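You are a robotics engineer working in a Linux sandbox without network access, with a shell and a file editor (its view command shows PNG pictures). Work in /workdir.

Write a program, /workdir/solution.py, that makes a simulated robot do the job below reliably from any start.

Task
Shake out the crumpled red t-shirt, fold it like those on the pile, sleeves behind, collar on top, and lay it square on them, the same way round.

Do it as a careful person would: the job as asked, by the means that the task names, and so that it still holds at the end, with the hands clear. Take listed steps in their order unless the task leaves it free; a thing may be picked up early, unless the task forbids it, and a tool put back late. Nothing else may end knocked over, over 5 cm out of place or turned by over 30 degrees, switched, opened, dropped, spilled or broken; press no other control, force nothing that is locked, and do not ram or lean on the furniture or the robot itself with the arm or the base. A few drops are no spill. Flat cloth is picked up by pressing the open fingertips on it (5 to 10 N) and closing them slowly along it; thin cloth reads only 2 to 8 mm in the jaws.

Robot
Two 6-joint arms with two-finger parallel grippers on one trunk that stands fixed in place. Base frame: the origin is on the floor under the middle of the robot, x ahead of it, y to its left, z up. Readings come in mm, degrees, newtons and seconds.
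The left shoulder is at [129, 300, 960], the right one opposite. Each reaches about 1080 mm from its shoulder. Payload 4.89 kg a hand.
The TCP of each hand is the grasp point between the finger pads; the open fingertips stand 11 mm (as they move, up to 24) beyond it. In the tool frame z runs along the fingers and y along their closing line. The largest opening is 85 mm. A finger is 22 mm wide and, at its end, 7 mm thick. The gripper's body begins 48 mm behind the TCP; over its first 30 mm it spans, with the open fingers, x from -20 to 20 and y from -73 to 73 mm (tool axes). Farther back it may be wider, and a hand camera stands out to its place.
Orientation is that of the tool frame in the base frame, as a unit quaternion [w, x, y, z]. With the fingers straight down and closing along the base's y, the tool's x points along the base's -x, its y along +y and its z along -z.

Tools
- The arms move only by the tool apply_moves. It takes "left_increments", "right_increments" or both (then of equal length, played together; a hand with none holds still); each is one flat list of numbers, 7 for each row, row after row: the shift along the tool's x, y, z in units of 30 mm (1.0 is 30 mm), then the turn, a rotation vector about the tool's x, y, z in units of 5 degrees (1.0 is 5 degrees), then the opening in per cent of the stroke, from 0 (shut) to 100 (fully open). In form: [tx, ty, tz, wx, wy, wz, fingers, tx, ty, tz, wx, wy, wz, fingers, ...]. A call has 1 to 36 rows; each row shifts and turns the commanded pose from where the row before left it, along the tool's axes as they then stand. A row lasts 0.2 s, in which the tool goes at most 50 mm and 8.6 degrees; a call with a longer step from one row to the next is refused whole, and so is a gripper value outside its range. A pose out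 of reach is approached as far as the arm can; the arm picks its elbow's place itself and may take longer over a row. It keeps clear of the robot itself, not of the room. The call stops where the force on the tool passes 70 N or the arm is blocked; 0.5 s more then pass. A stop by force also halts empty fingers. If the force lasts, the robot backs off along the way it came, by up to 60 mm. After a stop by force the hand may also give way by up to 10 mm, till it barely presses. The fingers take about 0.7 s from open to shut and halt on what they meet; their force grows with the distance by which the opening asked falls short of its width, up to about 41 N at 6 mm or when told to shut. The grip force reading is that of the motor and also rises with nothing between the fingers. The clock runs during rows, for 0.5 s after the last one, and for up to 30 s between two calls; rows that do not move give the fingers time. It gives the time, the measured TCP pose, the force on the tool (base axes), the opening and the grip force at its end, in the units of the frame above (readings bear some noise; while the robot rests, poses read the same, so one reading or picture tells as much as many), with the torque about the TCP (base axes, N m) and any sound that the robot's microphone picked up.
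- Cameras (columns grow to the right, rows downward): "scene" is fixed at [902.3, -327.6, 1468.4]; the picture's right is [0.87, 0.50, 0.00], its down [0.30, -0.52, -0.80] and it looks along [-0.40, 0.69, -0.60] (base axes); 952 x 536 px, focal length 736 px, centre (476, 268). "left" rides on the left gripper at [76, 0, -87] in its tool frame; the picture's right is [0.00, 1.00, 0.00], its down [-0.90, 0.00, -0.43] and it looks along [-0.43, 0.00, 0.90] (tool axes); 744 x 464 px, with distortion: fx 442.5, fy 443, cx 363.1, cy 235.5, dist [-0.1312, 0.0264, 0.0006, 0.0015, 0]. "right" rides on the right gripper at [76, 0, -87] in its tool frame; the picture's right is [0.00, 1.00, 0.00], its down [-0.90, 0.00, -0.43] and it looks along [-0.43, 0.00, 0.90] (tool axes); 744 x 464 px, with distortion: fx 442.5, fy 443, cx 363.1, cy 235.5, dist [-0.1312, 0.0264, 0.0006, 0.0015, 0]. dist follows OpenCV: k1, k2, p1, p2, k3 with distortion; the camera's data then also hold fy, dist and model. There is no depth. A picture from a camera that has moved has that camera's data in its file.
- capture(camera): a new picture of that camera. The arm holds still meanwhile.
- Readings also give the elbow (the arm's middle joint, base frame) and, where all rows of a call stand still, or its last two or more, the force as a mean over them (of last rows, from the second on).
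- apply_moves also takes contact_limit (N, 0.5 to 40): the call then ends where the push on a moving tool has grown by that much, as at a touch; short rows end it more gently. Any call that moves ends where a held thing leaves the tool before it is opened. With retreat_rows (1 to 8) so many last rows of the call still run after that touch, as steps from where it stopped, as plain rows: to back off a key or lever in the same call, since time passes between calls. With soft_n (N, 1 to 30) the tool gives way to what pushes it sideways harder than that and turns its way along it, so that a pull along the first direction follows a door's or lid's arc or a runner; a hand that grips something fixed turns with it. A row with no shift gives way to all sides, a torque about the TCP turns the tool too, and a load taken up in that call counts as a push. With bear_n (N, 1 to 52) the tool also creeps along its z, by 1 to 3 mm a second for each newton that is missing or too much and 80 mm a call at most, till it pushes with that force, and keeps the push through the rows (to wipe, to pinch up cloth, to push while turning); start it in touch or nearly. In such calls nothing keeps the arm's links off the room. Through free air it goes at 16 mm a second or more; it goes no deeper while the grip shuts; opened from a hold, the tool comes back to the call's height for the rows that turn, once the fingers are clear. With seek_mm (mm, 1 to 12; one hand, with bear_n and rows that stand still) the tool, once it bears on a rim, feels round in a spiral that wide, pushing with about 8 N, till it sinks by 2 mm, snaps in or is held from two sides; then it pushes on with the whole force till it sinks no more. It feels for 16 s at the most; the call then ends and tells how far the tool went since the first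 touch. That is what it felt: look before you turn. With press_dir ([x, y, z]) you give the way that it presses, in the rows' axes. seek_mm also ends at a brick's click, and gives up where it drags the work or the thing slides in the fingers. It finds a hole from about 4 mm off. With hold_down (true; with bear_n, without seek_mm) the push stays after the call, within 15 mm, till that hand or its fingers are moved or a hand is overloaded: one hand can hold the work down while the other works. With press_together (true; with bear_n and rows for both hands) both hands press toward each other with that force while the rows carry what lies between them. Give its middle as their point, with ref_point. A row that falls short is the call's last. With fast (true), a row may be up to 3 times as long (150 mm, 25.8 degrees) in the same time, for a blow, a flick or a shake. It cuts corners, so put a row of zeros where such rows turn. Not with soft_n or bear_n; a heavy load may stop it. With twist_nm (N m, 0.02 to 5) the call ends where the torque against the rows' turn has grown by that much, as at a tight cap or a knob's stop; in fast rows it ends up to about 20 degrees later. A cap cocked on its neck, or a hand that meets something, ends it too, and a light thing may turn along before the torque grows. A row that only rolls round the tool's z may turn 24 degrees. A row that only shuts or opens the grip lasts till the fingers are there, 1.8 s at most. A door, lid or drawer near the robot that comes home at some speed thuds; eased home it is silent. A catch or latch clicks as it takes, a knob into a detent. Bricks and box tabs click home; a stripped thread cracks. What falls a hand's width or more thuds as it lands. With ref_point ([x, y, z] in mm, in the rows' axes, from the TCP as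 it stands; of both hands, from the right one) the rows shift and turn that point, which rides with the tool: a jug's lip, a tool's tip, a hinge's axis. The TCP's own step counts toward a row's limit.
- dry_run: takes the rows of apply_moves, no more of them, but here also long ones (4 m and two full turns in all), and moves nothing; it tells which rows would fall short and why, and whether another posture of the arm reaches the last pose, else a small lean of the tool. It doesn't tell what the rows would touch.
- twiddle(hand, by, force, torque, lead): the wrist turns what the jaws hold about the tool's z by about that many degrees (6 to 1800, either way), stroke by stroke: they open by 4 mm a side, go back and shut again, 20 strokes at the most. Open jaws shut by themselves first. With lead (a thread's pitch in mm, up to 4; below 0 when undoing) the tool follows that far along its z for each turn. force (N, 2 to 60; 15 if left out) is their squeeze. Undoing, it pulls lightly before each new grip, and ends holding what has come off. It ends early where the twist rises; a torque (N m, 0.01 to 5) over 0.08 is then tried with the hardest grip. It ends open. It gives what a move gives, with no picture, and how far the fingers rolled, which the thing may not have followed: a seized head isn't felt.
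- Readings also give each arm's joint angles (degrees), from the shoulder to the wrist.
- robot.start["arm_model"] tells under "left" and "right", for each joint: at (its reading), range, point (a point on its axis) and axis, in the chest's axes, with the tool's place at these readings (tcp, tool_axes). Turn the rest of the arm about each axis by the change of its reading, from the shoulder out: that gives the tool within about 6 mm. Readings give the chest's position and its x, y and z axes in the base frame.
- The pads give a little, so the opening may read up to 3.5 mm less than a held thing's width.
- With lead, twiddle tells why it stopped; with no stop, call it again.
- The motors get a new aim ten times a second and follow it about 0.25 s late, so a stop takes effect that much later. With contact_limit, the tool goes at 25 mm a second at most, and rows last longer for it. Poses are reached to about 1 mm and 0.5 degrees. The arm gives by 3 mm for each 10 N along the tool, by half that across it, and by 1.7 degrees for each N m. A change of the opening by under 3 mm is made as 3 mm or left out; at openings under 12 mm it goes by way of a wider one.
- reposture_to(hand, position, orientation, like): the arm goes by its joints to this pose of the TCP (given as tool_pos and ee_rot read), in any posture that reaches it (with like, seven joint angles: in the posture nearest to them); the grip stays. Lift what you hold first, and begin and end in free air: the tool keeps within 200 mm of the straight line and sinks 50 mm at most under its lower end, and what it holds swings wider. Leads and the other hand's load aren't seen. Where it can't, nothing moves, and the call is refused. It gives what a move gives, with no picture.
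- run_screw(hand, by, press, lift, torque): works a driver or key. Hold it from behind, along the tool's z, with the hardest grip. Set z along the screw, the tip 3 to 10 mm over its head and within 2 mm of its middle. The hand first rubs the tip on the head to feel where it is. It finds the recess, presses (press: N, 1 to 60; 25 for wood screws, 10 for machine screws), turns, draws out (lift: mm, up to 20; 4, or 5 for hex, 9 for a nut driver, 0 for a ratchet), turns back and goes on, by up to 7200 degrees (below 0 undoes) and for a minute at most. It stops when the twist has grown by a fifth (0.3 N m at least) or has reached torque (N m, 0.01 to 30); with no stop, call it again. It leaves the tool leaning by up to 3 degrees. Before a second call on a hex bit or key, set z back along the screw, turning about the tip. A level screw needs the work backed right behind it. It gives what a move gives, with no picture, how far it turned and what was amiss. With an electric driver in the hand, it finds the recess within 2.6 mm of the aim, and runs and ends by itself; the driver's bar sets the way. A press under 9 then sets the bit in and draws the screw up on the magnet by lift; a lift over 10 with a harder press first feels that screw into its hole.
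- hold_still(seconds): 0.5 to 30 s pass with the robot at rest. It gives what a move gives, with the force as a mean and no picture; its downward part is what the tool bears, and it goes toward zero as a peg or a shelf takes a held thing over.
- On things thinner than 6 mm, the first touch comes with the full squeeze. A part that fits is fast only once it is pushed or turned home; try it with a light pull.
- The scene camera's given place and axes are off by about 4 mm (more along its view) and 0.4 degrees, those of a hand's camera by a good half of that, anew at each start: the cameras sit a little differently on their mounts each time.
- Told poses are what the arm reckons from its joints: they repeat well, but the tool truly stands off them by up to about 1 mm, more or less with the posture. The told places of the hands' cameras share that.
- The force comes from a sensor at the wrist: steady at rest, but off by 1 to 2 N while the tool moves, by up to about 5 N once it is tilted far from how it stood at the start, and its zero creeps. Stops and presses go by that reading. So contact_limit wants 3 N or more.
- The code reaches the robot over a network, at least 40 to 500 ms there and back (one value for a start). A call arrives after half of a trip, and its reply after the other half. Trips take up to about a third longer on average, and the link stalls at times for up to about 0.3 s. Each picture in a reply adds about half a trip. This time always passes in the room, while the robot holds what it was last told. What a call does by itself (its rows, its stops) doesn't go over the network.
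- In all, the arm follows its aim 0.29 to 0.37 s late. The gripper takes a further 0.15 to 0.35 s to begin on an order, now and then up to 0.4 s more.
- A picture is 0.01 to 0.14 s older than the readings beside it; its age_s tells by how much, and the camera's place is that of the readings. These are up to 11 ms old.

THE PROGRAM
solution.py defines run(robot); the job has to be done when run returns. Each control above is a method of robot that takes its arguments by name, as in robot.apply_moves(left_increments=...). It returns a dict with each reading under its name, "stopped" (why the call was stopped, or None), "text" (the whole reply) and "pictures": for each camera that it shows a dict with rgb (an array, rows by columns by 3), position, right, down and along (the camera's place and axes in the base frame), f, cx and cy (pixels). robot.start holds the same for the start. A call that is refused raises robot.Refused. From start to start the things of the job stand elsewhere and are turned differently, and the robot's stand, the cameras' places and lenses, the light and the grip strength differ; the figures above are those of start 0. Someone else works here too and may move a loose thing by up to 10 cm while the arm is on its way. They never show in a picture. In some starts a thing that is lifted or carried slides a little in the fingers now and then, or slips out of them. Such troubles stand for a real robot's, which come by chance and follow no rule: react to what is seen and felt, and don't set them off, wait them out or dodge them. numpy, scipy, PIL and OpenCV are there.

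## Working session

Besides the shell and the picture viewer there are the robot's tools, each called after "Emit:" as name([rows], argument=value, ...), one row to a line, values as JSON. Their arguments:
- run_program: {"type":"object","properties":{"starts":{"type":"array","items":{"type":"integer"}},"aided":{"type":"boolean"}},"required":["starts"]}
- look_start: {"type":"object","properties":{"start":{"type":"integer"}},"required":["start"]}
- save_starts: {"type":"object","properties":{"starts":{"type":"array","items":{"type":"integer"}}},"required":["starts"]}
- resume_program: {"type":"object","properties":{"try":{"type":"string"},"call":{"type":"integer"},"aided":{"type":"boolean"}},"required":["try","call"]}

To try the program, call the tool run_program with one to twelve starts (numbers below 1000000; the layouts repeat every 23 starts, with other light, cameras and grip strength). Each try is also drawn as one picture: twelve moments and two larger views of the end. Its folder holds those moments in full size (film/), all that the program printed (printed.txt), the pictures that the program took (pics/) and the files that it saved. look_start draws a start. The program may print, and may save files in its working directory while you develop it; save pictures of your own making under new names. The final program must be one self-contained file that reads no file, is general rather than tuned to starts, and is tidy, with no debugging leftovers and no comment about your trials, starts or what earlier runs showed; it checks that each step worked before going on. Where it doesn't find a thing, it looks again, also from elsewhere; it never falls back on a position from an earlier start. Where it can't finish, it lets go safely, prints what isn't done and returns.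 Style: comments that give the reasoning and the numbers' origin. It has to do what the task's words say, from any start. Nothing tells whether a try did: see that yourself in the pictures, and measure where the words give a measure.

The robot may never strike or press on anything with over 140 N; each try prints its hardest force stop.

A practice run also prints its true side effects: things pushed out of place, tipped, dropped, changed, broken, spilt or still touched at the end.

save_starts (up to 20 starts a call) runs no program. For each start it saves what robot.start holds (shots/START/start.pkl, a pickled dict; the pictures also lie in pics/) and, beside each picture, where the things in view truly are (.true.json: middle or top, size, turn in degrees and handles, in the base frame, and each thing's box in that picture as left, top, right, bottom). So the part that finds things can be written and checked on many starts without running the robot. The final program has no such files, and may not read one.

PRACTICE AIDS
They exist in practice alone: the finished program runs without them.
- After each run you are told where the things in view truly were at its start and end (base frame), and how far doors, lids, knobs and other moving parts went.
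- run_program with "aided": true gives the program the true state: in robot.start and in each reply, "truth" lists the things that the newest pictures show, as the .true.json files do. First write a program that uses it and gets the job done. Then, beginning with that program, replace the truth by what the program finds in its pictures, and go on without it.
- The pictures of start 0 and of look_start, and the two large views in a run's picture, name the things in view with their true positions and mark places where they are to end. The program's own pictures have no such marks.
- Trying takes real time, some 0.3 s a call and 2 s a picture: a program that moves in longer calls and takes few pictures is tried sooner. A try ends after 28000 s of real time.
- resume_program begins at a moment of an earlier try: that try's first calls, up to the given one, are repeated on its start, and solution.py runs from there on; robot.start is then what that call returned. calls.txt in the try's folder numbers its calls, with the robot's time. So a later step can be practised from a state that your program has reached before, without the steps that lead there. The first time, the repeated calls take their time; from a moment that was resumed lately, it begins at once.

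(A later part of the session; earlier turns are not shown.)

```bash
cd /workdir; cat dev/e6.py; ls runs; ls runs/012* runs/013*
```

```text
TABLE = 740.0
HALF_WIDTH, LENGTH, SLEEVE = 225.0, 672.0, 357.0
DOWN = wish(z=-0.3 * EZ)
ACROSS = wish(y=1.5 * EY, z=-0.3 * EZ)


def looking(azimuth=0.0, tilt=0.0, roll=0.0):
    return 3 * frame(azimuth, tilt, roll)


def fit_line(points):
    vx, vy, x0, y0 = cv2.fitLine(points.astype(np.float32), cv2.DIST_HUBER, 2.0, 0.01, 0.01).ravel().astype(float)
    direction = np.array([vx, vy]) * np.sign((points[-1] - points[0]) @ [vx, vy])
    return np.array([x0, y0]), direction, np.percentile(abs((points - [x0, y0]) @ [-vy, vx]), 90)


def crossing(mask, origin, direction, reach=750.0):
    run = np.arange(-reach, reach, 1.0)
    inside = run[largest(lookup(mask, origin + np.outer(run, direction)))]
    return (inside[0], inside[-1]) if len(inside) else (0.0, 0.0)


class Job:
    def __init__(self, robot, v):
        self.robot, self.v = robot, v
        self.arms = Arms(robot)
        self.ideal = robot.robot.ideal if type(robot.robot).__name__ == 'Fake' else (lambda *a: 0)

    def clearance(self, balls):
        x, y, z = np.moveaxis(balls, -1, 0)
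        over_pile = (abs(x - self.pile[0]) < 186 + BALL_RADII) & (abs(y - self.pile[1]) < 143 + BALL_RADII)
        below = np.where(over_pile, 779.0, np.where(x > self.front - BALL_RADII, TABLE, 0.0))
        gaps = np.minimum(self.wall - y, self.back - x) - 25
        gaps[:, :-2] = np.minimum(gaps, z - below - 5)[:, :-2]
        return (gaps - BALL_RADII).min(1)

    def view(self, **places):
        ways = {}
        for h, p in places.items():
            self.arms.opening[h] = STROKE
            ways[h] = [Way(p if len(p) == 3 else at(p, 1290), looking())]
        self.arms.move(**ways)
        return [self.arms.picture(h) for h in places]

    def survey(self):
        pictures = self.view(left=(650, 300), right=(630, -200))
        red, bare = map_of(pictures, TABLE)
        top = largest(morph(red | bare, cv2.MORPH_OPEN, 60))
        rows, columns = np.flatnonzero(top.sum(1) > 150), np.flatnonzero(top.sum(0) > 100)
        self.front, self.back, self.wall = MAP_X[rows[0]], MAP_X[rows[-1]], MAP_Y[columns[-1]]
        red, _ = map_of(pictures[1:], 775)
        m = largest(morph(red & (MAP[..., 1] < self.wall - 860), cv2.MORPH_OPEN, 100))
        lo, hi = MAP[m].min(0), MAP[m].max(0)
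        self.pile = np.array([lo[0] + 189, (lo[1] + hi[1]) / 2])
        note("room", self.front, self.back, self.wall, self.pile, lo, hi)
        self.arms.clearance = self.clearance

    def pinch(self, spots, opening=42.0, thick=3.3, press=1.3):
        arms, v = self.arms, self.v
        for attempt in range(2):
            ways = {}
            for h, (xy, wishes) in spots.items():
                arms.opening[h] = opening
                ways[h] = [Way(at(xy, TABLE + 80), wishes), Way(at(xy, TABLE + 16), 2 * wishes, 40, level=True)][attempt:]
            arms.move(**ways)
            for h in spots:
                if not arms.shift({h: np.outer(-3.0 * np.arange(1, 8), EZ)}, contact_limit=4):
                    raise Setback("no touch")
            jaws = np.array([1, 0.7, 0.35, 0]) * opening
            shifts = {}
            for h in spots:
                axes = arms.axes(h)
                note("   pinch", h, arms.tip(h), "z", axes[:, 2] * 100, "x", axes[:, 0] * 100)
                shifts[h] = np.outer(-press - attempt + (tip_reach(opening) - tip_reach(jaws)) * axes[2, 2], EZ)
            arms.shift(shifts, jaws)
            arms.holding |= set(spots)
            spots = {h: spot for h, spot in spots.items() if arms.width(h) < thick}
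            if not spots or attempt:
                break
            arms.holding -= set(spots)
            arms.shift({h: [0.1 * EZ, 0.2 * EZ, 1.5 * EZ, 10 * EZ] for h in spots}, [opening * 0.4, opening * 0.8, opening, opening])
            opening += 8
        arms.check_hold()

    def let_go(self, hands, opening=40.0):
        arms = self.arms
        arms.holding -= set(hands)
        shifts = {}
        for h in hands:
            back = -arms.axes(h)[:, 2]
            lift = EZ * abs(arms.axes(h)[2, 1]) * opening / 2
            shifts[h] = [lift / 2, lift, lift + 0.1 * EZ, lift + 25 * back + 3 * EZ, lift + 60 * back + 20 * EZ]
        arms.shift(shifts, [opening / 2] + [opening] * 4)

    def shake(self, hands, way=-90 * EZ, times=2):
        self.arms.shift({h: [way, way, 0 * way, 0 * way] * times for h in hands})

    def carry(self, path, middle, span, wishes=ACROSS, rise=0.0, **options):
        """path rows: x, z, step"""
        return self.arms.move(**{h: [Way((p[0], middle + SIDE[h] * span / 2, p[1] + SIDE[h] * rise / 2), wishes + (p[3] if len(p) > 3 else 0), p[2]) for p in path] for h in HANDS}, **options)

    def span(self):
        return np.linalg.norm(self.arms.tip("left") - self.arms.tip("right"))

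    def tighten(self, longest, force=4, slack=12):
        arms = self.arms
        more = unit(arms.tip("left") - arms.tip("right")) * (longest - self.span()) / 2
        arms.shift({h: np.outer(np.arange(1, 21) / 20, SIDE[h] * more) for h in HANDS}, contact_limit=force)
        note("taut", self.span())
        return self.span() - slack

    def truth(self):
        t = self.robot.truth
        return np.array(t["own_corners"], float), np.array(t["neck"], float)

    def cloth(self, pictures, height=TABLE + 3):
        red, bare = map_of(pictures, height)
        return largest(red & (MAP[..., 1] > self.pile[1] + 158) & (MAP[..., 0] > self.front - 20))

    def corner(self, h, p, inward):
        close = np.cross(EZ, at(inward, 0))
        close *= np.sign(close @ np.cross(EZ, at(p, 0) - BASE[h]))
        return {h: (p[:2], wish(y=close, z=-0.5 * EZ))}

    def take_first_corner(self):
        oc, _ = self.truth(); c = np.array(self.robot.truth["centre"])
        inward = heading(np.degrees(np.arctan2(*(c - oc[0])[1::-1])) + 51)
        self.pinch(self.corner("left", oc[0] + 17 * inward, inward))

    def take_second_corner(self):
        arms, v = self.arms, self.v
        arms.opening["right"] = STROKE
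        top = np.array([760, self.pile[1] + 440, 1600])
        way = unit(at(top - BASE["right"], 0))
        w = wish(z=3 * way, x=-2 * EZ)
        target = top - v["depth"] * EZ
        arms.move(left=[Way(arms.tip("left") + [-20, 0, 150], step=70), Way(top, step=100)], right=[Way(arms.tip("right")), Way(target - 330 * way + 60 * EZ, w)])
        self.shake(["left"], times=1)
        arms.picture("right")
        arms.move(right=[Way(target - 150 * way, w), Way(target + 25 * way, w, 60)])
        arms.shift({"right": [EZ * 0.1, EZ * 0.2]}, [30, 0])
        arms.holding.add("right")
        arms.check_hold()
        span = self.span() - 15
        for attempt in range(2):
            mid = self.pile[1] + 630 - span / 2
            self.carry([(700, 1380, 80)], mid, span)
            self.shake(HANDS, -70 * EZ, 1)
            self.carry([(610, 1260, 70), (620, 1170, 45), (1020, 810, 45)], mid, span)
            self.let_go(["right"], 50)
            self.ideal(1, mid)
            border = outline(self.cloth(self.view(right=(620, self.pile[1] + 260, 1230))))
            oc, _ = self.truth()
            cs = corners_of(border)
            tip, inward, angle = min(cs, key=lambda c: np.linalg.norm(c[0] - oc[1, :2]))
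            note("B", tip, angle, oc[1], "dist", np.linalg.norm(tip - arms.tip("left")[:2]))
            if np.linalg.norm(tip - oc[1, :2]) < 30:
                break
            tip, inward, angle = min([c for c in cs if c[0][0] > 600], key=lambda c: c[0][0])
            self.pinch(self.corner("right", tip + 32 * inward, inward))
            span = self.span()
        else:
            raise Setback("no B")
        self.pinch(self.corner("right", tip + v["bin"] * inward, inward), 50, 3.3, 2.3)

    def pair(self, poses, span, along, x_axis, **options):
        """poses: (middle point, step[, azimuth of the line from the right hand to the left[, lean]])"""
        ways = {h: [] for h in HANDS}
        for p in poses:
            line = heading(p[2] if len(p) > 2 else along)
            for h in HANDS:
                ways[h].append(Way(np.array(p[0]) + SIDE[h] * span / 2 * line, wish(x=1.5 * x_axis[h] * line) + (p[3] if len(p) > 3 else DOWN), p[1]))
        return self.arms.move(**ways, **options)

    def shake_out(self):
        arms, v = self.arms, self.v
        mid = min(self.pile[1] + 440, 230)
        arms.move(**{h: [Way(arms.tip(h) + [0, 0, 120], step=70), Way((800, mid + SIDE[h] * 180, 1480), ACROSS, 90)] for h in HANDS})
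        span = self.tighten(470)
        self.carry([(800, 1480, 40)], mid, span)
        self.shake(HANDS, -v["shake"] * EX)
        down = TABLE + LENGTH - 10
        if v["dab"]:
            self.carry([(950, down + 30, 50), (650, down - 300, 60), (690, down + 30, 50)], mid, span)
            arms.picture("scene")
        self.carry([(680, down + 40, 60), (680, down + 30, 60), (1020, down - 320, 50), (1020, 860, 70)], mid, span)
        self.let_go(HANDS)
        self.ideal(2, mid)
        self.mid = mid

    def fold_in_half(self):
        arms, v = self.arms, self.v
        mid = self.mid
        cloth = self.cloth(self.view(left=(620, mid + 330, 1200), right=(590, mid - 10, 1100))[1:])
        border = outline(cloth)
        neck, up, error = find_collar(border, border[border[:, 0] < border[:, 0].min() + 45].mean(0), [-1, 0])
        spots = {}
        for h in HANDS:
            ideal = on_top_edge(neck, up, -SIDE[h] * v["hold"])
            i = np.linalg.norm(border - ideal, axis=1).argmin()
            along = unit(border[(i + 10) % len(border)] - border[i - 10])
            note("shoulder", h, neck, up * 100, error, border[i], np.linalg.norm(border[i] - ideal))
            spots[h] = (border[i] + 15 * left_of(along), wish(x=1.2 * at(unit(along + left_of(up)), 0), z=-0.5 * EZ))
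        self.pinch(spots)
        span = self.span()
        x_axis = {h: -1 for h in HANDS}
        theta = v["theta"]
        d, along = heading(theta), theta + 90
        inset = np.interp(v["hold"], *TOP_EDGE.T) + 24
        hang = LENGTH + 8 - inset
        if theta == 0:
            end = np.array([615 + 355 - inset, self.pile[1] + 385, TABLE])
        else:
            end = np.array([760, max(self.pile[1] + 143 + 25 + inset, -15), TABLE])
        high = end - 80 * d + (hang + 70) * EZ
        self.pair([((arms.tip("left") + arms.tip("right")) / 2 + [20, 0, 130], 60, 90), (high, 80, along)], span - 10, along, x_axis)
        span = self.tighten(2 * v["hold"] + 50, 3, 8)
        self.pair([(high, 40)], span, along, x_axis)
        self.shake(HANDS, -v["shake2"] * d)
        arms.picture("scene")
        hem = inset - 43 + v["hem"]
        turn = -(355 - inset) + 10
        def spot(s, h): return end + s * d + h * EZ
        lean = wish(z=1.0 * unit(-d - EZ))
        self.pair([(spot(hem + v["drag"], hang + 25), 40), (spot(hem + v["drag"], hang + 20), 40), (spot(hem + v["drag"], hang + 15), 40), (spot(hem - 60, hang - 60), 45), (spot(turn, hang + turn - hem), 45)], span, along, x_axis)
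        arms.picture("scene")
        self.pair([(spot(-45, 62), 45, along, lean), (spot(0, 24), 25, along, lean)], span, along, x_axis)
        self.let_go(HANDS, 30)
        self.packet = (end + inset * d)[:2], d[:2]
        self.ideal(5, self.packet)

    def fold_onto_pile(self):
        arms, v = self.arms, self.v
        neck, up = self.packet
        c = neck - 178 * up
        if v["theta"] == 0:
            pictures = self.view(left=(650, c[1] + 330, 1270), right=(630, c[1] - 30, 1200))
        else:
            pictures = self.view(left=(650, c[1] + 200, 1270), right=(630, c[1] - 170, 1200))
        cloth = self.cloth(pictures, TABLE + 8)
        border = outline(cloth)
        neck, up, error = find_collar(border, neck, up)
        local = (border - neck) @ np.array([up, left_of(up)]).T
        fold = border[(local[:, 0] < -250) & (abs(local[:, 1]) < 160)]
        point, along, wobble = fit_line(fold)
        note("packet", self.packet[0], neck, up * 100, error, "fold", left_of(along) * 100, wobble, (neck - point) @ left_of(along))
        up = left_of(along) * np.sign(left_of(along) @ up)
        length = (neck - point) @ up
        side = -1 if v["theta"] == 0 else 1
        line = neck + side * 141 * left_of(up)
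        a, b = v["in"]
        x_axis = v["xaxis"]
        spots = {"right": line - a * up, "left": line - (length - b) * up}
        self.pinch({h: (p, wish(x=-1.5 * x_axis[h] * at(up, 0), z=-EZ)) for h, p in spots.items()}, v["hop"], v["thick"], v["press2"])
        span = (length - a - b) * 1.03
        a0 = np.degrees(np.arctan2(up[1], up[0])) + 180
        ridge = v["hop"] / 2
        top = 781.0
        x = self.pile[0] - 5 + (b - a) / 2
        fall = 143 + SLEEVE - ridge
        c = (spots["left"] + spots["right"]) / 2
        def spot(t, h): return np.array([x, self.pile[1] + side * (141 - t), top + h])
        turn = 282 - ridge + v["extra"]
        t0 = 282 + turn - fall
        self.pair([(at(c, 880), 40, a0)], span, 180, x_axis)
        arms.picture("scene")
        self.pair([(at(c, top + fall + 50), 60, a0), (spot(t0 - 40, fall + 70), 60, 180)], span, 180, x_axis)
        self.shake(HANDS, v["shake3"] * side * EY)
        arms.picture("scene")
        self.pair([(spot(t0 - 40, fall + 50), 40), (spot(t0 - 40, fall + 45), 40), (spot(t0 - 40, fall + 40), 40), (spot(272, turn + 10), 45)], span, 180, x_axis)
        arms.picture("scene")
        lean = wish(z=2 * unit(-1.3 * side * EY - EZ))
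        self.pair([(spot(ridge + 38, 62), 45, 180, lean), (spot(ridge - 7, 26), 25, 180, lean)], span, 180, x_axis)
        for h in HANDS: note("   end", h, "z", arms.axes(h)[:, 2] * 100, "x", arms.axes(h)[:, 0] * 100)
        arms.picture("scene")
        self.let_go(HANDS, 30)
        py = self.pile[1]
        self.view(left=(700, py + 380, 1150), right=(660, py, 1200))
        arms.picture("scene")

BASEV = dict(depth=660, shake=90, bin=30, press=1.3, dab=True, hold=150, theta=0, shake2=60, hem=0, drag=50, hop=54, thick=4.6, press2=3.0, extra=38, shake3=50,
             xaxis=dict(left=-1, right=1))
BASEV["in"] = (70, 35)
S2 = dict(theta=-90, xaxis=dict(left=1, right=1))
VARS = {(867, 195): dict(S2, hold=170), (853, 131): dict(S2, hold=170, press2=4.5, drag=90), (894, 215): dict(S2, dab=False, hold=140, hop=46, press2=4.0, shake2=100),
        (861, 204): dict(S2, hold=150, hop=62), (841, 43): dict(S2, hold=150, hop=62, press2=4.5, shake2=30, shake3=80), (845, 33): dict(S2, hold=190, shake2=0)}
STAGES = ["survey", "take_first_corner", "take_second_corner", "shake_out", "fold_in_half", "fold_onto_pile"]

def run(robot):
    robot = Logged(robot)
    c = np.array(robot.truth["own_corners"][0][:2])
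    job = Job(robot, {**BASEV, **VARS[min(VARS, key=lambda k: np.linalg.norm(k - c))]})
    note(job.v)
    try:
        for stage in STAGES:
            getattr(job, stage)()
    except Exception:
        note(traceback.format_exc())
        for c in ("scene", "left", "right"): robot.capture(camera=c)
002_start1
004_start0
005_start0
006_start0
007_start1
007_start12
007_start20
007_start3
007_start5
007_start7
007_start8
007_start9
008_start0
008_start1
008_start20
008_start3
008_start7
008_start8
009_start0
009_start1
009_start20
009_start3
009_start7
009_start8
010_start0
010_start1
010_start20
010_start3
010_start7
010_start8
011_start0
011_start1
011_start20
011_start3
011_start7
011_start8
012_start0
012_start1
012_start3
013_start8
014_start0
014_start1
014_start20
014_start3
014_start7
014_start8
runs/012_start0:
calls.txt
film
film.png
log.txt
pics
printed.txt
solution.py

runs/012_start1:
calls.txt
film
film.png
log.txt
pics
printed.txt
solution.py

runs/012_start3:
calls.txt
film
film.png
log.txt
pics
printed.txt
solution.py

runs/013_start8:
calls.txt
film
film.png
log.txt
pics
printed.txt
solution.py
```

View /workdir/start0/pics/000_scene.png

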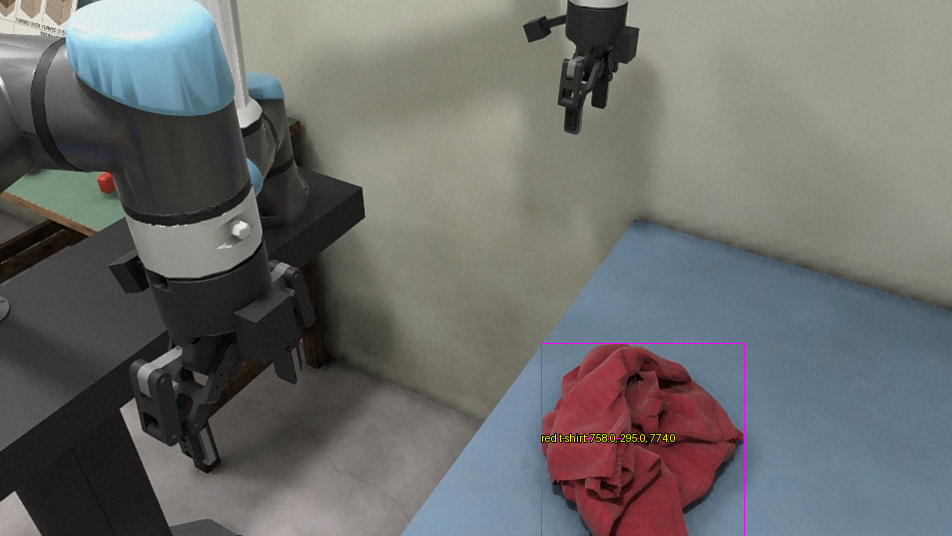

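```bash
cd /workdir; cat dev/o.py dev/mont.py; ls runs/012_start1/pics | grep png; cat runs/012_start1/log.txt | cut -c1-260
```

```text
import sys; sys.path.insert(0,'dev'); import geo, numpy as np, cv2
# usage: o.py out res cols  file:x0:x1:y0:y1[:z] ...
out,res,cols=sys.argv[1],float(sys.argv[2]),int(sys.argv[3]); ims=[]
for a in sys.argv[4:]:
    f,*n=a.split(':'); n=list(map(float,n)); z=n[4] if len(n)>4 else 743
    im=geo.ortho(geo.load(f),z,n[1],n[0],n[3],n[2],res).astype(float)
    im=np.clip((im-20)*1.35,0,255).astype(np.uint8)
    im=np.ascontiguousarray(im)
    for x in range(400,1400,50):
        r=int((n[1]-x)/res)
        if 0<=r<im.shape[0]:
            im[r,::8]=(255,255,0)
            if x%100==0: cv2.putText(im,str(x),(0,r-2),0,0.4,(255,255,0),1)
    for y in range(-700,1000,50):
        c=int((n[3]-y)/res)
        if 0<=c<im.shape[1]:
            im[::8,c]=(255,255,0)
            if y%100==0: cv2.putText(im,str(y),(c+1,10),0,0.4,(255,255,0),1)
    cv2.putText(im,f.split('/')[1][4:]+' '+f.split('/')[-1][:-4],(40,im.shape[0]-6),0,0.45,(0,255,255),1)
    ims.append(im)
H=max(i.shape[0] for i in ims); W=max(i.shape[1] for i in ims)
ims=[np.pad(i,((0,H-i.shape[0]),(0,W-i.shape[1]+4),(0,0))) for i in ims]
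while len(ims)%cols: ims.append(np.zeros_like(ims[0]))
geo.save(out,np.vstack([np.hstack(ims[i:i+cols]) for i in range(0,len(ims),cols)]))
import sys, cv2, numpy as np, glob, os
# usage: mont.py out cols width files...
out,cols,w=sys.argv[1],int(sys.argv[2]),int(sys.argv[3])
ims=[]
for f in sys.argv[4:]:
    im=cv2.imread(f); h=int(w*464/744)
    s=min(w/im.shape[1],h/im.shape[0])
    im=cv2.resize(im,None,fx=s,fy=s,interpolation=cv2.INTER_AREA if s<1 else cv2.INTER_CUBIC)
    c=np.zeros((h,w,3),np.uint8); c[:im.shape[0],:im.shape[1]]=im[:h,:w]
    cv2.putText(c,os.path.basename(f)[:-4],(3,14),0,0.5,(0,255,255),1)
    ims.append(c)
while len(ims)%cols: ims.append(np.zeros_like(ims[0]))
cv2.imwrite(out,np.vstack([np.hstack(ims[i:i+cols]) for i in range(0,len(ims),cols)]))
000_left.png
000_right.png
000_scene.png
002_left.png
003_right.png
012_right.png
023_right.png
043_right.png
054_scene.png
059_left.png
060_right.png
072_scene.png
077_left.png
078_right.png
085_scene.png
088_left.png
090_left.png
091_right.png
092_scene.png
094_right.png
097_left.png
098_right.png
099_scene.png
{'depth': 660, 'shake': 120, 'times': 2, 'step': 45, 'bin': 30, 'neck': 105, 'rise': -20, 'edge': (560, 1230), 'jin': 24, 'jop': 52, 'press': 2.0, 'jslack': 8, 'jshake': array([ -0.,  -0., -50.]), 'extra': 5, 'half': 362, 'hin': 24, 'hop': 60, 'beyond': 25, 'g
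[1 t=1.4 r=3 n=3] survey/view L [649,300,1314] 85.2 [1,0,0] R [629,-200,1314] 85.2 [-0,-0,0] 
  2 pic left [[853,131,742],[909,291,742],[780,234,777],[690,169,790]] [799,305,802] 0.15 843.0 [[773,85,756],[917,297,750],[811,399,758],[671,253,750]]
  3 pic right [[853,131,742],[909,291,742],[780,234,777],[690,169,790]] [799,305,802] 0.15 843.0 [[773,85,756],[917,297,750],[811,399,758],[671,253,750]]
room 588.0 1288.0 788.0 [849,-234] [660,-372] [1010,-96]
[4 t=4.2 r=12 n=7] take_first_corner/pinch L [836,132,781] 42.0 [0,-0,1] R [630,-200,1314] 85.2 [0,-0,-0] 
[5 t=6.1 r=28 n=7] take_first_corner/pinch L [836,132,769] 42.0 [1,-0,2] R [630,-200,1314] 85.2 [-0,-0,-0] stopped in row 6 (left hand): the force on the tool changed by as much as was asked; the commanded pose now lies on the row's line, as far along as the t
   pinch left [836,132,745] z [-0,0,-100] x [-100,9,0]
[6 t=13.5 r=88 n=4] take_first_corner/pinch L [836,132,769] 5.2 [0,0,1] R [630,-200,1314] 85.2 [0,-0,0] 
[7 t=17.8 r=136 n=16] take_second_corner L [735,209,1608] 4.8 [1,-0,-2] R [495,-30,1000] 85.2 [-0,1,-1] 
[8 t=19.4 r=148 n=4] take_second_corner/shake L [736,210,1607] 4.8 [0,-0,-2] R [495,-30,999] 85.2 [-0,1,-1] 
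  9 pic right [[775,205,1607],[806,146,1177],[799,267,823],[721,138,1044]] [807,179,894] 0.06 1621.0 [[739,121,1056],[819,146,1179],[786,298,830],[663,254,849]]
[10 t=21.6 r=167 n=6] take_second_corner L [736,209,1607] 4.8 [1,-0,-2] R [759,207,940] 85.2 [-0,1,-1] 
[11 t=32.4 r=252 n=2] take_second_corner L [736,209,1607] 4.8 [1,-0,-2] R [759,207,940] 6.4 [-0,1,-1] 
[12 t=36.4 r=299 n=12] take_second_corner/carry L [688,394,1400] 4.0 [1,-5,0] R [689,-249,1402] 7.6 [-0,5,-2] 
[13 t=37.9 r=313 n=4] take_second_corner/shake L [687,395,1400] 4.0 [1,-5,-1] R [689,-249,1403] 7.6 [-0,4,-2] 
[14 t=43.3 r=366 n=22] take_second_corner/carry L [1012,396,833] 3.6 [0,-5,-0] R [1009,-247,832] 8.0 [-1,5,-1] 
[15 t=46.2 r=396 n=5] take_second_corner/let_go L [1012,397,832] 3.6 [0,-0,0] R [990,-246,906] 50.0 [-0,-0,-1] 
[16 t=48.1 r=411 n=5] take_second_corner/view L [1012,397,831] 3.6 [1,-1,-1] R [621,22,1252] 84.8 [0,0,0] 
  17 pic right [[1037,397,801],[698,182,742],[822,-304,799],[943,-93,780]] [1002,-277,783] 0.52 836.0 [[800,-303,788],[1109,-222,749],[1041,395,815],[687,177,747]]
B [690,175] 90.69166757640619 [698,182,742] dist 396.77036254082503
[18 t=50.5 r=434 n=6] take_second_corner/pinch L [1013,396,832] 3.6 [0,-1,-1] R [718,170,780] 42.0 [-0,0,0] 
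[19 t=52.7 r=452 n=7] take_second_corner/pinch L [1012,396,832] 3.6 [0,-1,-1] R [718,170,765] 42.0 [-0,-0,2] stopped in row 7 (right hand): the force on the tool changed by as much as was asked; the commanded pose now lies on the row's line, as far along as th
   pinch right [718,170,741] z [-0,0,-100] x [-98,19,0]
[20 t=55.5 r=480 n=4] take_second_corner/pinch L [1012,396,832] 3.6 [0,-1,-1] R [718,171,767] 2.4 [0,0,4] 
[21 t=58.3 r=505 n=4] take_second_corner/pinch L [1012,396,832] 3.6 [0,-1,-1] R [718,170,774] 42.0 [0,-0,-0] 
[22 t=59.9 r=521 n=1] take_second_corner/pinch L [1012,396,832] 3.6 [0,-1,-1] R [720,170,779] 50.0 [0,0,-0] 
[23 t=62.1 r=540 n=7] take_second_corner/pinch L [1012,396,832] 3.6 [0,-1,-1] R [720,170,764] 50.0 [-0,-0,2] stopped in row 7 (right hand): the force on the tool changed by as much as was asked; the commanded pose now lies on the row's line, as far along as th
   pinch right [720,170,740] z [-0,-0,-100] x [-98,19,-0]
[24 t=68.6 r=605 n=4] take_second_corner/pinch L [1012,396,832] 3.6 [0,-1,-1] R [720,170,766] 4.0 [-0,1,6] 
[25 t=72.3 r=647 n=14] shake_out L [734,369,1497] 3.6 [1,-1,-2] R [730,4,1491] 3.6 [0,1,-3] 
[26 t=75.8 r=684 n=20] shake_out/tighten L [734,401,1496] 3.6 [0,-5,-1] R [729,-27,1491] 4.0 [0,4,-2] stopped in row 14 (left hand): the force on the tool changed by as much as was asked; the commanded pose now lies on the row's line, as far along as the tool 
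taut 425.7384975864922
[27 t=76.7 r=696 n=1] shake_out/carry L [734,394,1498] 3.6 [1,-2,-2] R [729,-21,1493] 4.0 [-0,2,-3] 
[28 t=79.3 r=720 n=8] shake_out/shake L [733,393,1499] 3.6 [0,-3,-1] R [728,-21,1493] 4.0 [-0,3,-3] 
[29 t=83.8 r=768 n=18] shake_out/carry L [991,398,1094] 3.6 [0,-3,-1] R [987,-23,1090] 4.0 [-0,3,-2] 
[30 t=85.7 r=788 n=5] shake_out/let_go L [992,398,1094] 3.6 [0,-0,-1] R [942,-30,1151] 40.0 [-0,0,-2] 
[31 t=87.5 r=804 n=5] shake_out/view L [992,399,1092] 3.6 [0,-0,-1] R [581,147,1105] 85.2 [-0,-0,0] 
  32 pic right [[1023,398,1067],[972,189,771],[797,-63,741],[828,367,741]] [621,187,742] 0.42 1092.0 [[786,-84,746],[1035,179,742],[1009,408,1071],[614,249,749]]
neck [641,174] [621,187,742] edge [647,278]
[33 t=89.8 r=823 n=6] shake_out/pinch L [992,399,1093] 3.6 [0,-1,-1] R [657,266,781] 42.4 [0,-0,0] 
[34 t=92.0 r=839 n=7] shake_out/pinch L [992,399,1093] 3.6 [0,-1,-2] R [657,266,766] 42.4 [-1,-0,1] stopped in row 7 (right hand): the force on the tool changed by as much as was asked; the commanded pose now lies on the row's line, as far along as the tool go
   pinch right [661,269,742] z [15,10,-98] x [-82,-55,-18]
[35 t=99.4 r=901 n=4] shake_out/pinch L [992,399,1093] 3.6 [0,-1,-1] R [658,267,768] 4.4 [0,-1,4] 
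[36 t=103.3 r=941 n=14] lay_on_side L [747,606,1373] 3.6 [0,-2,-1] R [748,16,1387] 4.8 [0,1,-2] 
[37 t=106.3 r=969 n=20] lay_on_side/tighten L [748,636,1373] 3.6 [0,-4,-1] R [749,-14,1387] 3.6 [-0,4,-2] stopped in row 12 (left hand): the force on the tool changed by as much as was asked; the commanded pose now lies on the row's line, as far along as the t
taut 645.4825514265016
[38 t=107.3 r=977 n=1] lay_on_side/go L [748,630,1370] 3.6 [0,-3,-1] R [746,-9,1390] 3.6 [0,3,-2] 
[39 t=109.8 r=1005 n=8] lay_on_side/shake L [749,630,1369] 4.0 [1,-3,-2] R [747,-9,1387] 3.6 [0,3,-2] 
  40 pic scene [[778,633,1345],[854,576,1041],[887,33,954],[764,144,1175]] [722,-14,1298] 0.24 1395.0 [[711,-14,1217],[894,38,959],[855,578,1028],[731,629,1336]]
[41 t=116.3 r=1070 n=26] lay_on_side/go L [1056,624,812] 3.6 [-0,-3,-2] R [989,-8,806] 3.6 [0,2,-1] 
[42 t=118.9 r=1088 n=5] lay_on_side/let_go L [1021,609,885] 39.6 [-0,-0,-0] R [962,-20,882] 40.4 [0,0,-1] 
[43 t=121.8 r=1091 n=6] fold_sides/view L [641,487,1292] 85.2 [0,1,-0] R [629,82,1223] 85.2 [0,-0,0] 
  44 pic left [[1068,644,741],[803,606,742],[616,90,747],[859,187,749]] [971,-20,742] 0.63 778.0 [[1013,-27,743],[1068,644,741],[779,614,748],[599,107,742]]
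  45 pic right [[1068,644,741],[803,606,742],[616,90,747],[859,187,749]] [971,-20,742] 0.63 778.0 [[1013,-27,743],[1068,644,741],[779,614,748],[599,107,742]]
side [752,439] [803,606,742] down [14,99] length 605.0 wobble 3.6788782074814668 corner 10.0
[46 t=126.1 r=1099 n=10] fold_sides/pinch L [854,590,780] 52.4 [0,-0,-0] R [780,32,781] 52.0 [0,-0,0] 
[47 t=128.3 r=1111 n=7] fold_sides/pinch L [855,590,763] 52.4 [-0,-0,2] R [780,32,781] 52.0 [0,-0,0] stopped in row 7 (left hand): the force on the tool changed by as much as was asked; the commanded pose now lies on the row's line, as far along as the tool go
[48 t=130.8 r=1128 n=7] fold_sides/pinch L [855,590,764] 52.4 [-0,0,1] R [779,32,763] 52.4 [-0,-0,2] stopped in row 7 (right hand): the force on the tool changed by as much as was asked; the commanded pose now lies on the row's line, as far along as the tool g
   pinch left [855,591,739] z [-0,1,-100] x [-18,-98,-1]
   pinch right [779,32,739] z [0,-0,-100] x [-22,-97,0]
[49 t=134.3 r=1155 n=4] fold_sides/pinch L [855,590,767] 4.0 [0,0,4] R [780,33,767] 4.0 [-1,-0,5] 
[50 t=137.6 r=1187 n=12] fold_sides L [792,557,1326] 4.0 [0,-1,-2] R [785,4,1322] 4.0 [0,0,-2] 
[51 t=142.9 r=1222 n=20] fold_sides/tighten L [793,591,1326] 4.0 [0,-3,-2] R [785,-29,1321] 4.0 [0,2,-2] stopped in row 20 (left hand): the force on the tool changed by as much as was asked; the commanded pose now lies on the row's line, as far along as the to
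taut 619.3913485754343
[52 t=143.9 r=1230 n=1] fold_sides/carry L [792,586,1326] 4.0 [1,-1,-2] R [784,-26,1323] 4.0 [0,1,-2] 
[53 t=146.3 r=1246 n=8] fold_sides/shake L [792,585,1326] 4.0 [0,-1,-1] R [784,-26,1323] 4.0 [-0,1,-2] 
  54 pic scene [[810,614,947],[797,584,1262],[792,20,1165],[827,124,793]] [821,-47,1127] 0.11 1328.0 [[791,-51,1314],[835,-65,1205],[812,620,1000],[779,609,961]]
[55 t=153.4 r=1294 n=29] fold_sides/carry L [640,585,776] 4.0 [0,-2,-1] R [643,-28,777] 4.0 [1,1,-1] 
[56 t=155.3 r=1306 n=5] fold_sides/let_go L [601,584,852] 30.0 [1,-0,-0] R [603,-30,852] 30.0 [0,-0,-1] 
[57 t=157.9 r=1309 n=8] fold_onto_pile/view L [650,425,1294] 84.8 [-1,0,-1] R [640,5,1174] 85.2 [0,0,-0] 
  58 pic left [[801,613,742],[696,581,746],[786,23,751],[668,142,741]] [835,-61,742] 0.5 767.0 [[643,-42,751],[884,-66,755],[859,631,754],[640,603,755]]
  59 pic right [[801,613,742],[696,581,746],[786,23,751],[668,142,741]] [835,-61,742] 0.5 767.0 [[643,-42,751],[884,-66,755],[859,631,754],[640,603,755]]
strip [634,-74] [896,630] [[644,642,642,644,644,644,644,644,638,644,642,642,640,640,640,638,638,638,636,634,634,634,636,636,636,636,636,634,634,636],[896,896,896,894,894,894,894,894,896,896,894,894,896,896,896,894,892,892,890,890,892,892,892,892,890,888,886,88
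length 684.8127237902208 width 257.0 middle [766,288]
[60 t=160.7 r=1316 n=7] fold_onto_pile/pinch L [872,290,780] 60.0 [-0,1,-0] R [662,285,780] 60.4 [0,-0,-0] 
[61 t=163.0 r=1329 n=7] fold_onto_pile/pinch L [872,290,764] 60.0 [-0,0,2] R [662,285,780] 60.4 [0,-1,-0] stopped in row 7 (left hand): the force on the tool changed by as much as was asked; the commanded pose now lies on the row's line, as far along as the to
[62 t=165.1 r=1341 n=7] fold_onto_pile/pinch L [872,290,764] 60.0 [0,0,1] R [662,285,765] 60.4 [0,-0,2] stopped in row 7 (right hand): the force on the tool changed by as much as was asked; the commanded pose now lies on the row's line, as far along as the too
   pinch left [872,290,740] z [-0,-0,-100] x [-100,2,0]
   pinch right [666,285,741] z [17,2,-98] x [-98,-8,-18]
[63 t=168.4 r=1368 n=4] fold_onto_pile/pinch L [872,289,769] 5.2 [-0,0,4] R [663,285,770] 6.8 [0,-0,4] 
[64 t=171.1 r=1393 n=9] fold_onto_pile/go L [868,265,1180] 5.2 [0,-0,-2] R [665,206,1177] 6.4 [1,-0,-0] 
  65 pic scene [[866,276,827],[634,250,883],[690,242,884],[813,257,868]] [836,204,816] 0.11 1180.0 [[637,154,870],[982,224,884],[904,313,841],[605,260,883]]
touch 1010.0 39.0
[66 t=175.4 r=1434 n=15] fold_onto_pile/go L [989,-117,1138] 4.8 [1,-2,-2] R [995,-341,1152] 6.0 [0,2,-2] 
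[67 t=177.6 r=1450 n=7] fold_onto_pile L [950,-117,1138] 4.8 [1,-2,-2] R [955,-341,1153] 6.0 [0,2,-2] 
  68 pic left [[966,-130,800],[944,-339,856],[968,-321,863],[966,-174,841]] [990,-167,798] 0.09 1150.0 [[1012,-387,858],[1089,-108,870],[944,-87,812],[921,-354,861]]
[69 t=179.6 r=1466 n=5] fold_onto_pile L [983,-116,1044] 4.8 [1,-2,-1] R [988,-340,1058] 6.0 [0,2,-2] 
  70 pic left [[1023,-127,769],[1010,-339,781],[1032,-335,770],[1032,-178,777]] [1064,-166,742] 0.11 1055.0 [[1063,-387,767],[1116,-84,778],[998,-91,842],[974,-366,853]]
  71 pic right [[1023,-127,769],[1010,-339,781],[1032,-336,770],[1032,-178,777]] [1065,-166,742] 0.11 1055.0 [[1060,-393,768],[1124,-94,778],[998,-91,842],[974,-366,853]]
  72 pic scene [[1023,-127,769],[1010,-339,781],[1032,-335,770],[1032,-178,777]] [1065,-166,742] 0.11 1055.0 [[1062,-390,767],[1123,-93,778],[997,-91,842],[974,-366,853]]
[73 t=183.5 r=1507 n=12] fold_onto_pile/go L [676,-124,814] 4.8 [2,-1,-1] R [679,-341,818] 6.0 [1,0,-2] 
  74 pic right [[1010,-136,782],[940,-340,784],[969,-338,785],[991,-178,783]] [1037,-164,786] 0.32 833.0 [[680,-357,816],[989,-386,773],[971,-31,772],[693,-105,804]]
[75 t=185.4 r=1527 n=5] fold_onto_pile/let_go L [625,-114,876] 29.6 [1,-1,-1] R [633,-347,888] 30.0 [0,0,-2] 
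[76 t=188.8 r=1532 n=8] fold_onto_pile/view L [619,185,1224] 85.2 [0,0,-0] R [701,-234,1172] 85.2 [0,-0,0] 
  77 pic left [[1010,-136,782],[940,-340,783],[969,-338,783],[991,-178,783]] [1037,-164,784] 0.32 832.0 [[682,-365,793],[989,-386,771],[970,-32,760],[689,-106,797]]
  78 pic right [[1010,-136,782],[940,-340,783],[969,-338,783],[991,-178,783]] [1037,-164,784] 0.32 832.0 [[682,-365,793],[989,-386,771],[970,-32,760],[689,-106,797]]
  79 pic scene [[1010,-136,782],[940,-340,783],[969,-338,783],[991,-178,783]] [1037,-164,784] 0.32 832.0 [[682,-365,793],[989,-386,771],[970,-32,760],[689,-106,797]]
```

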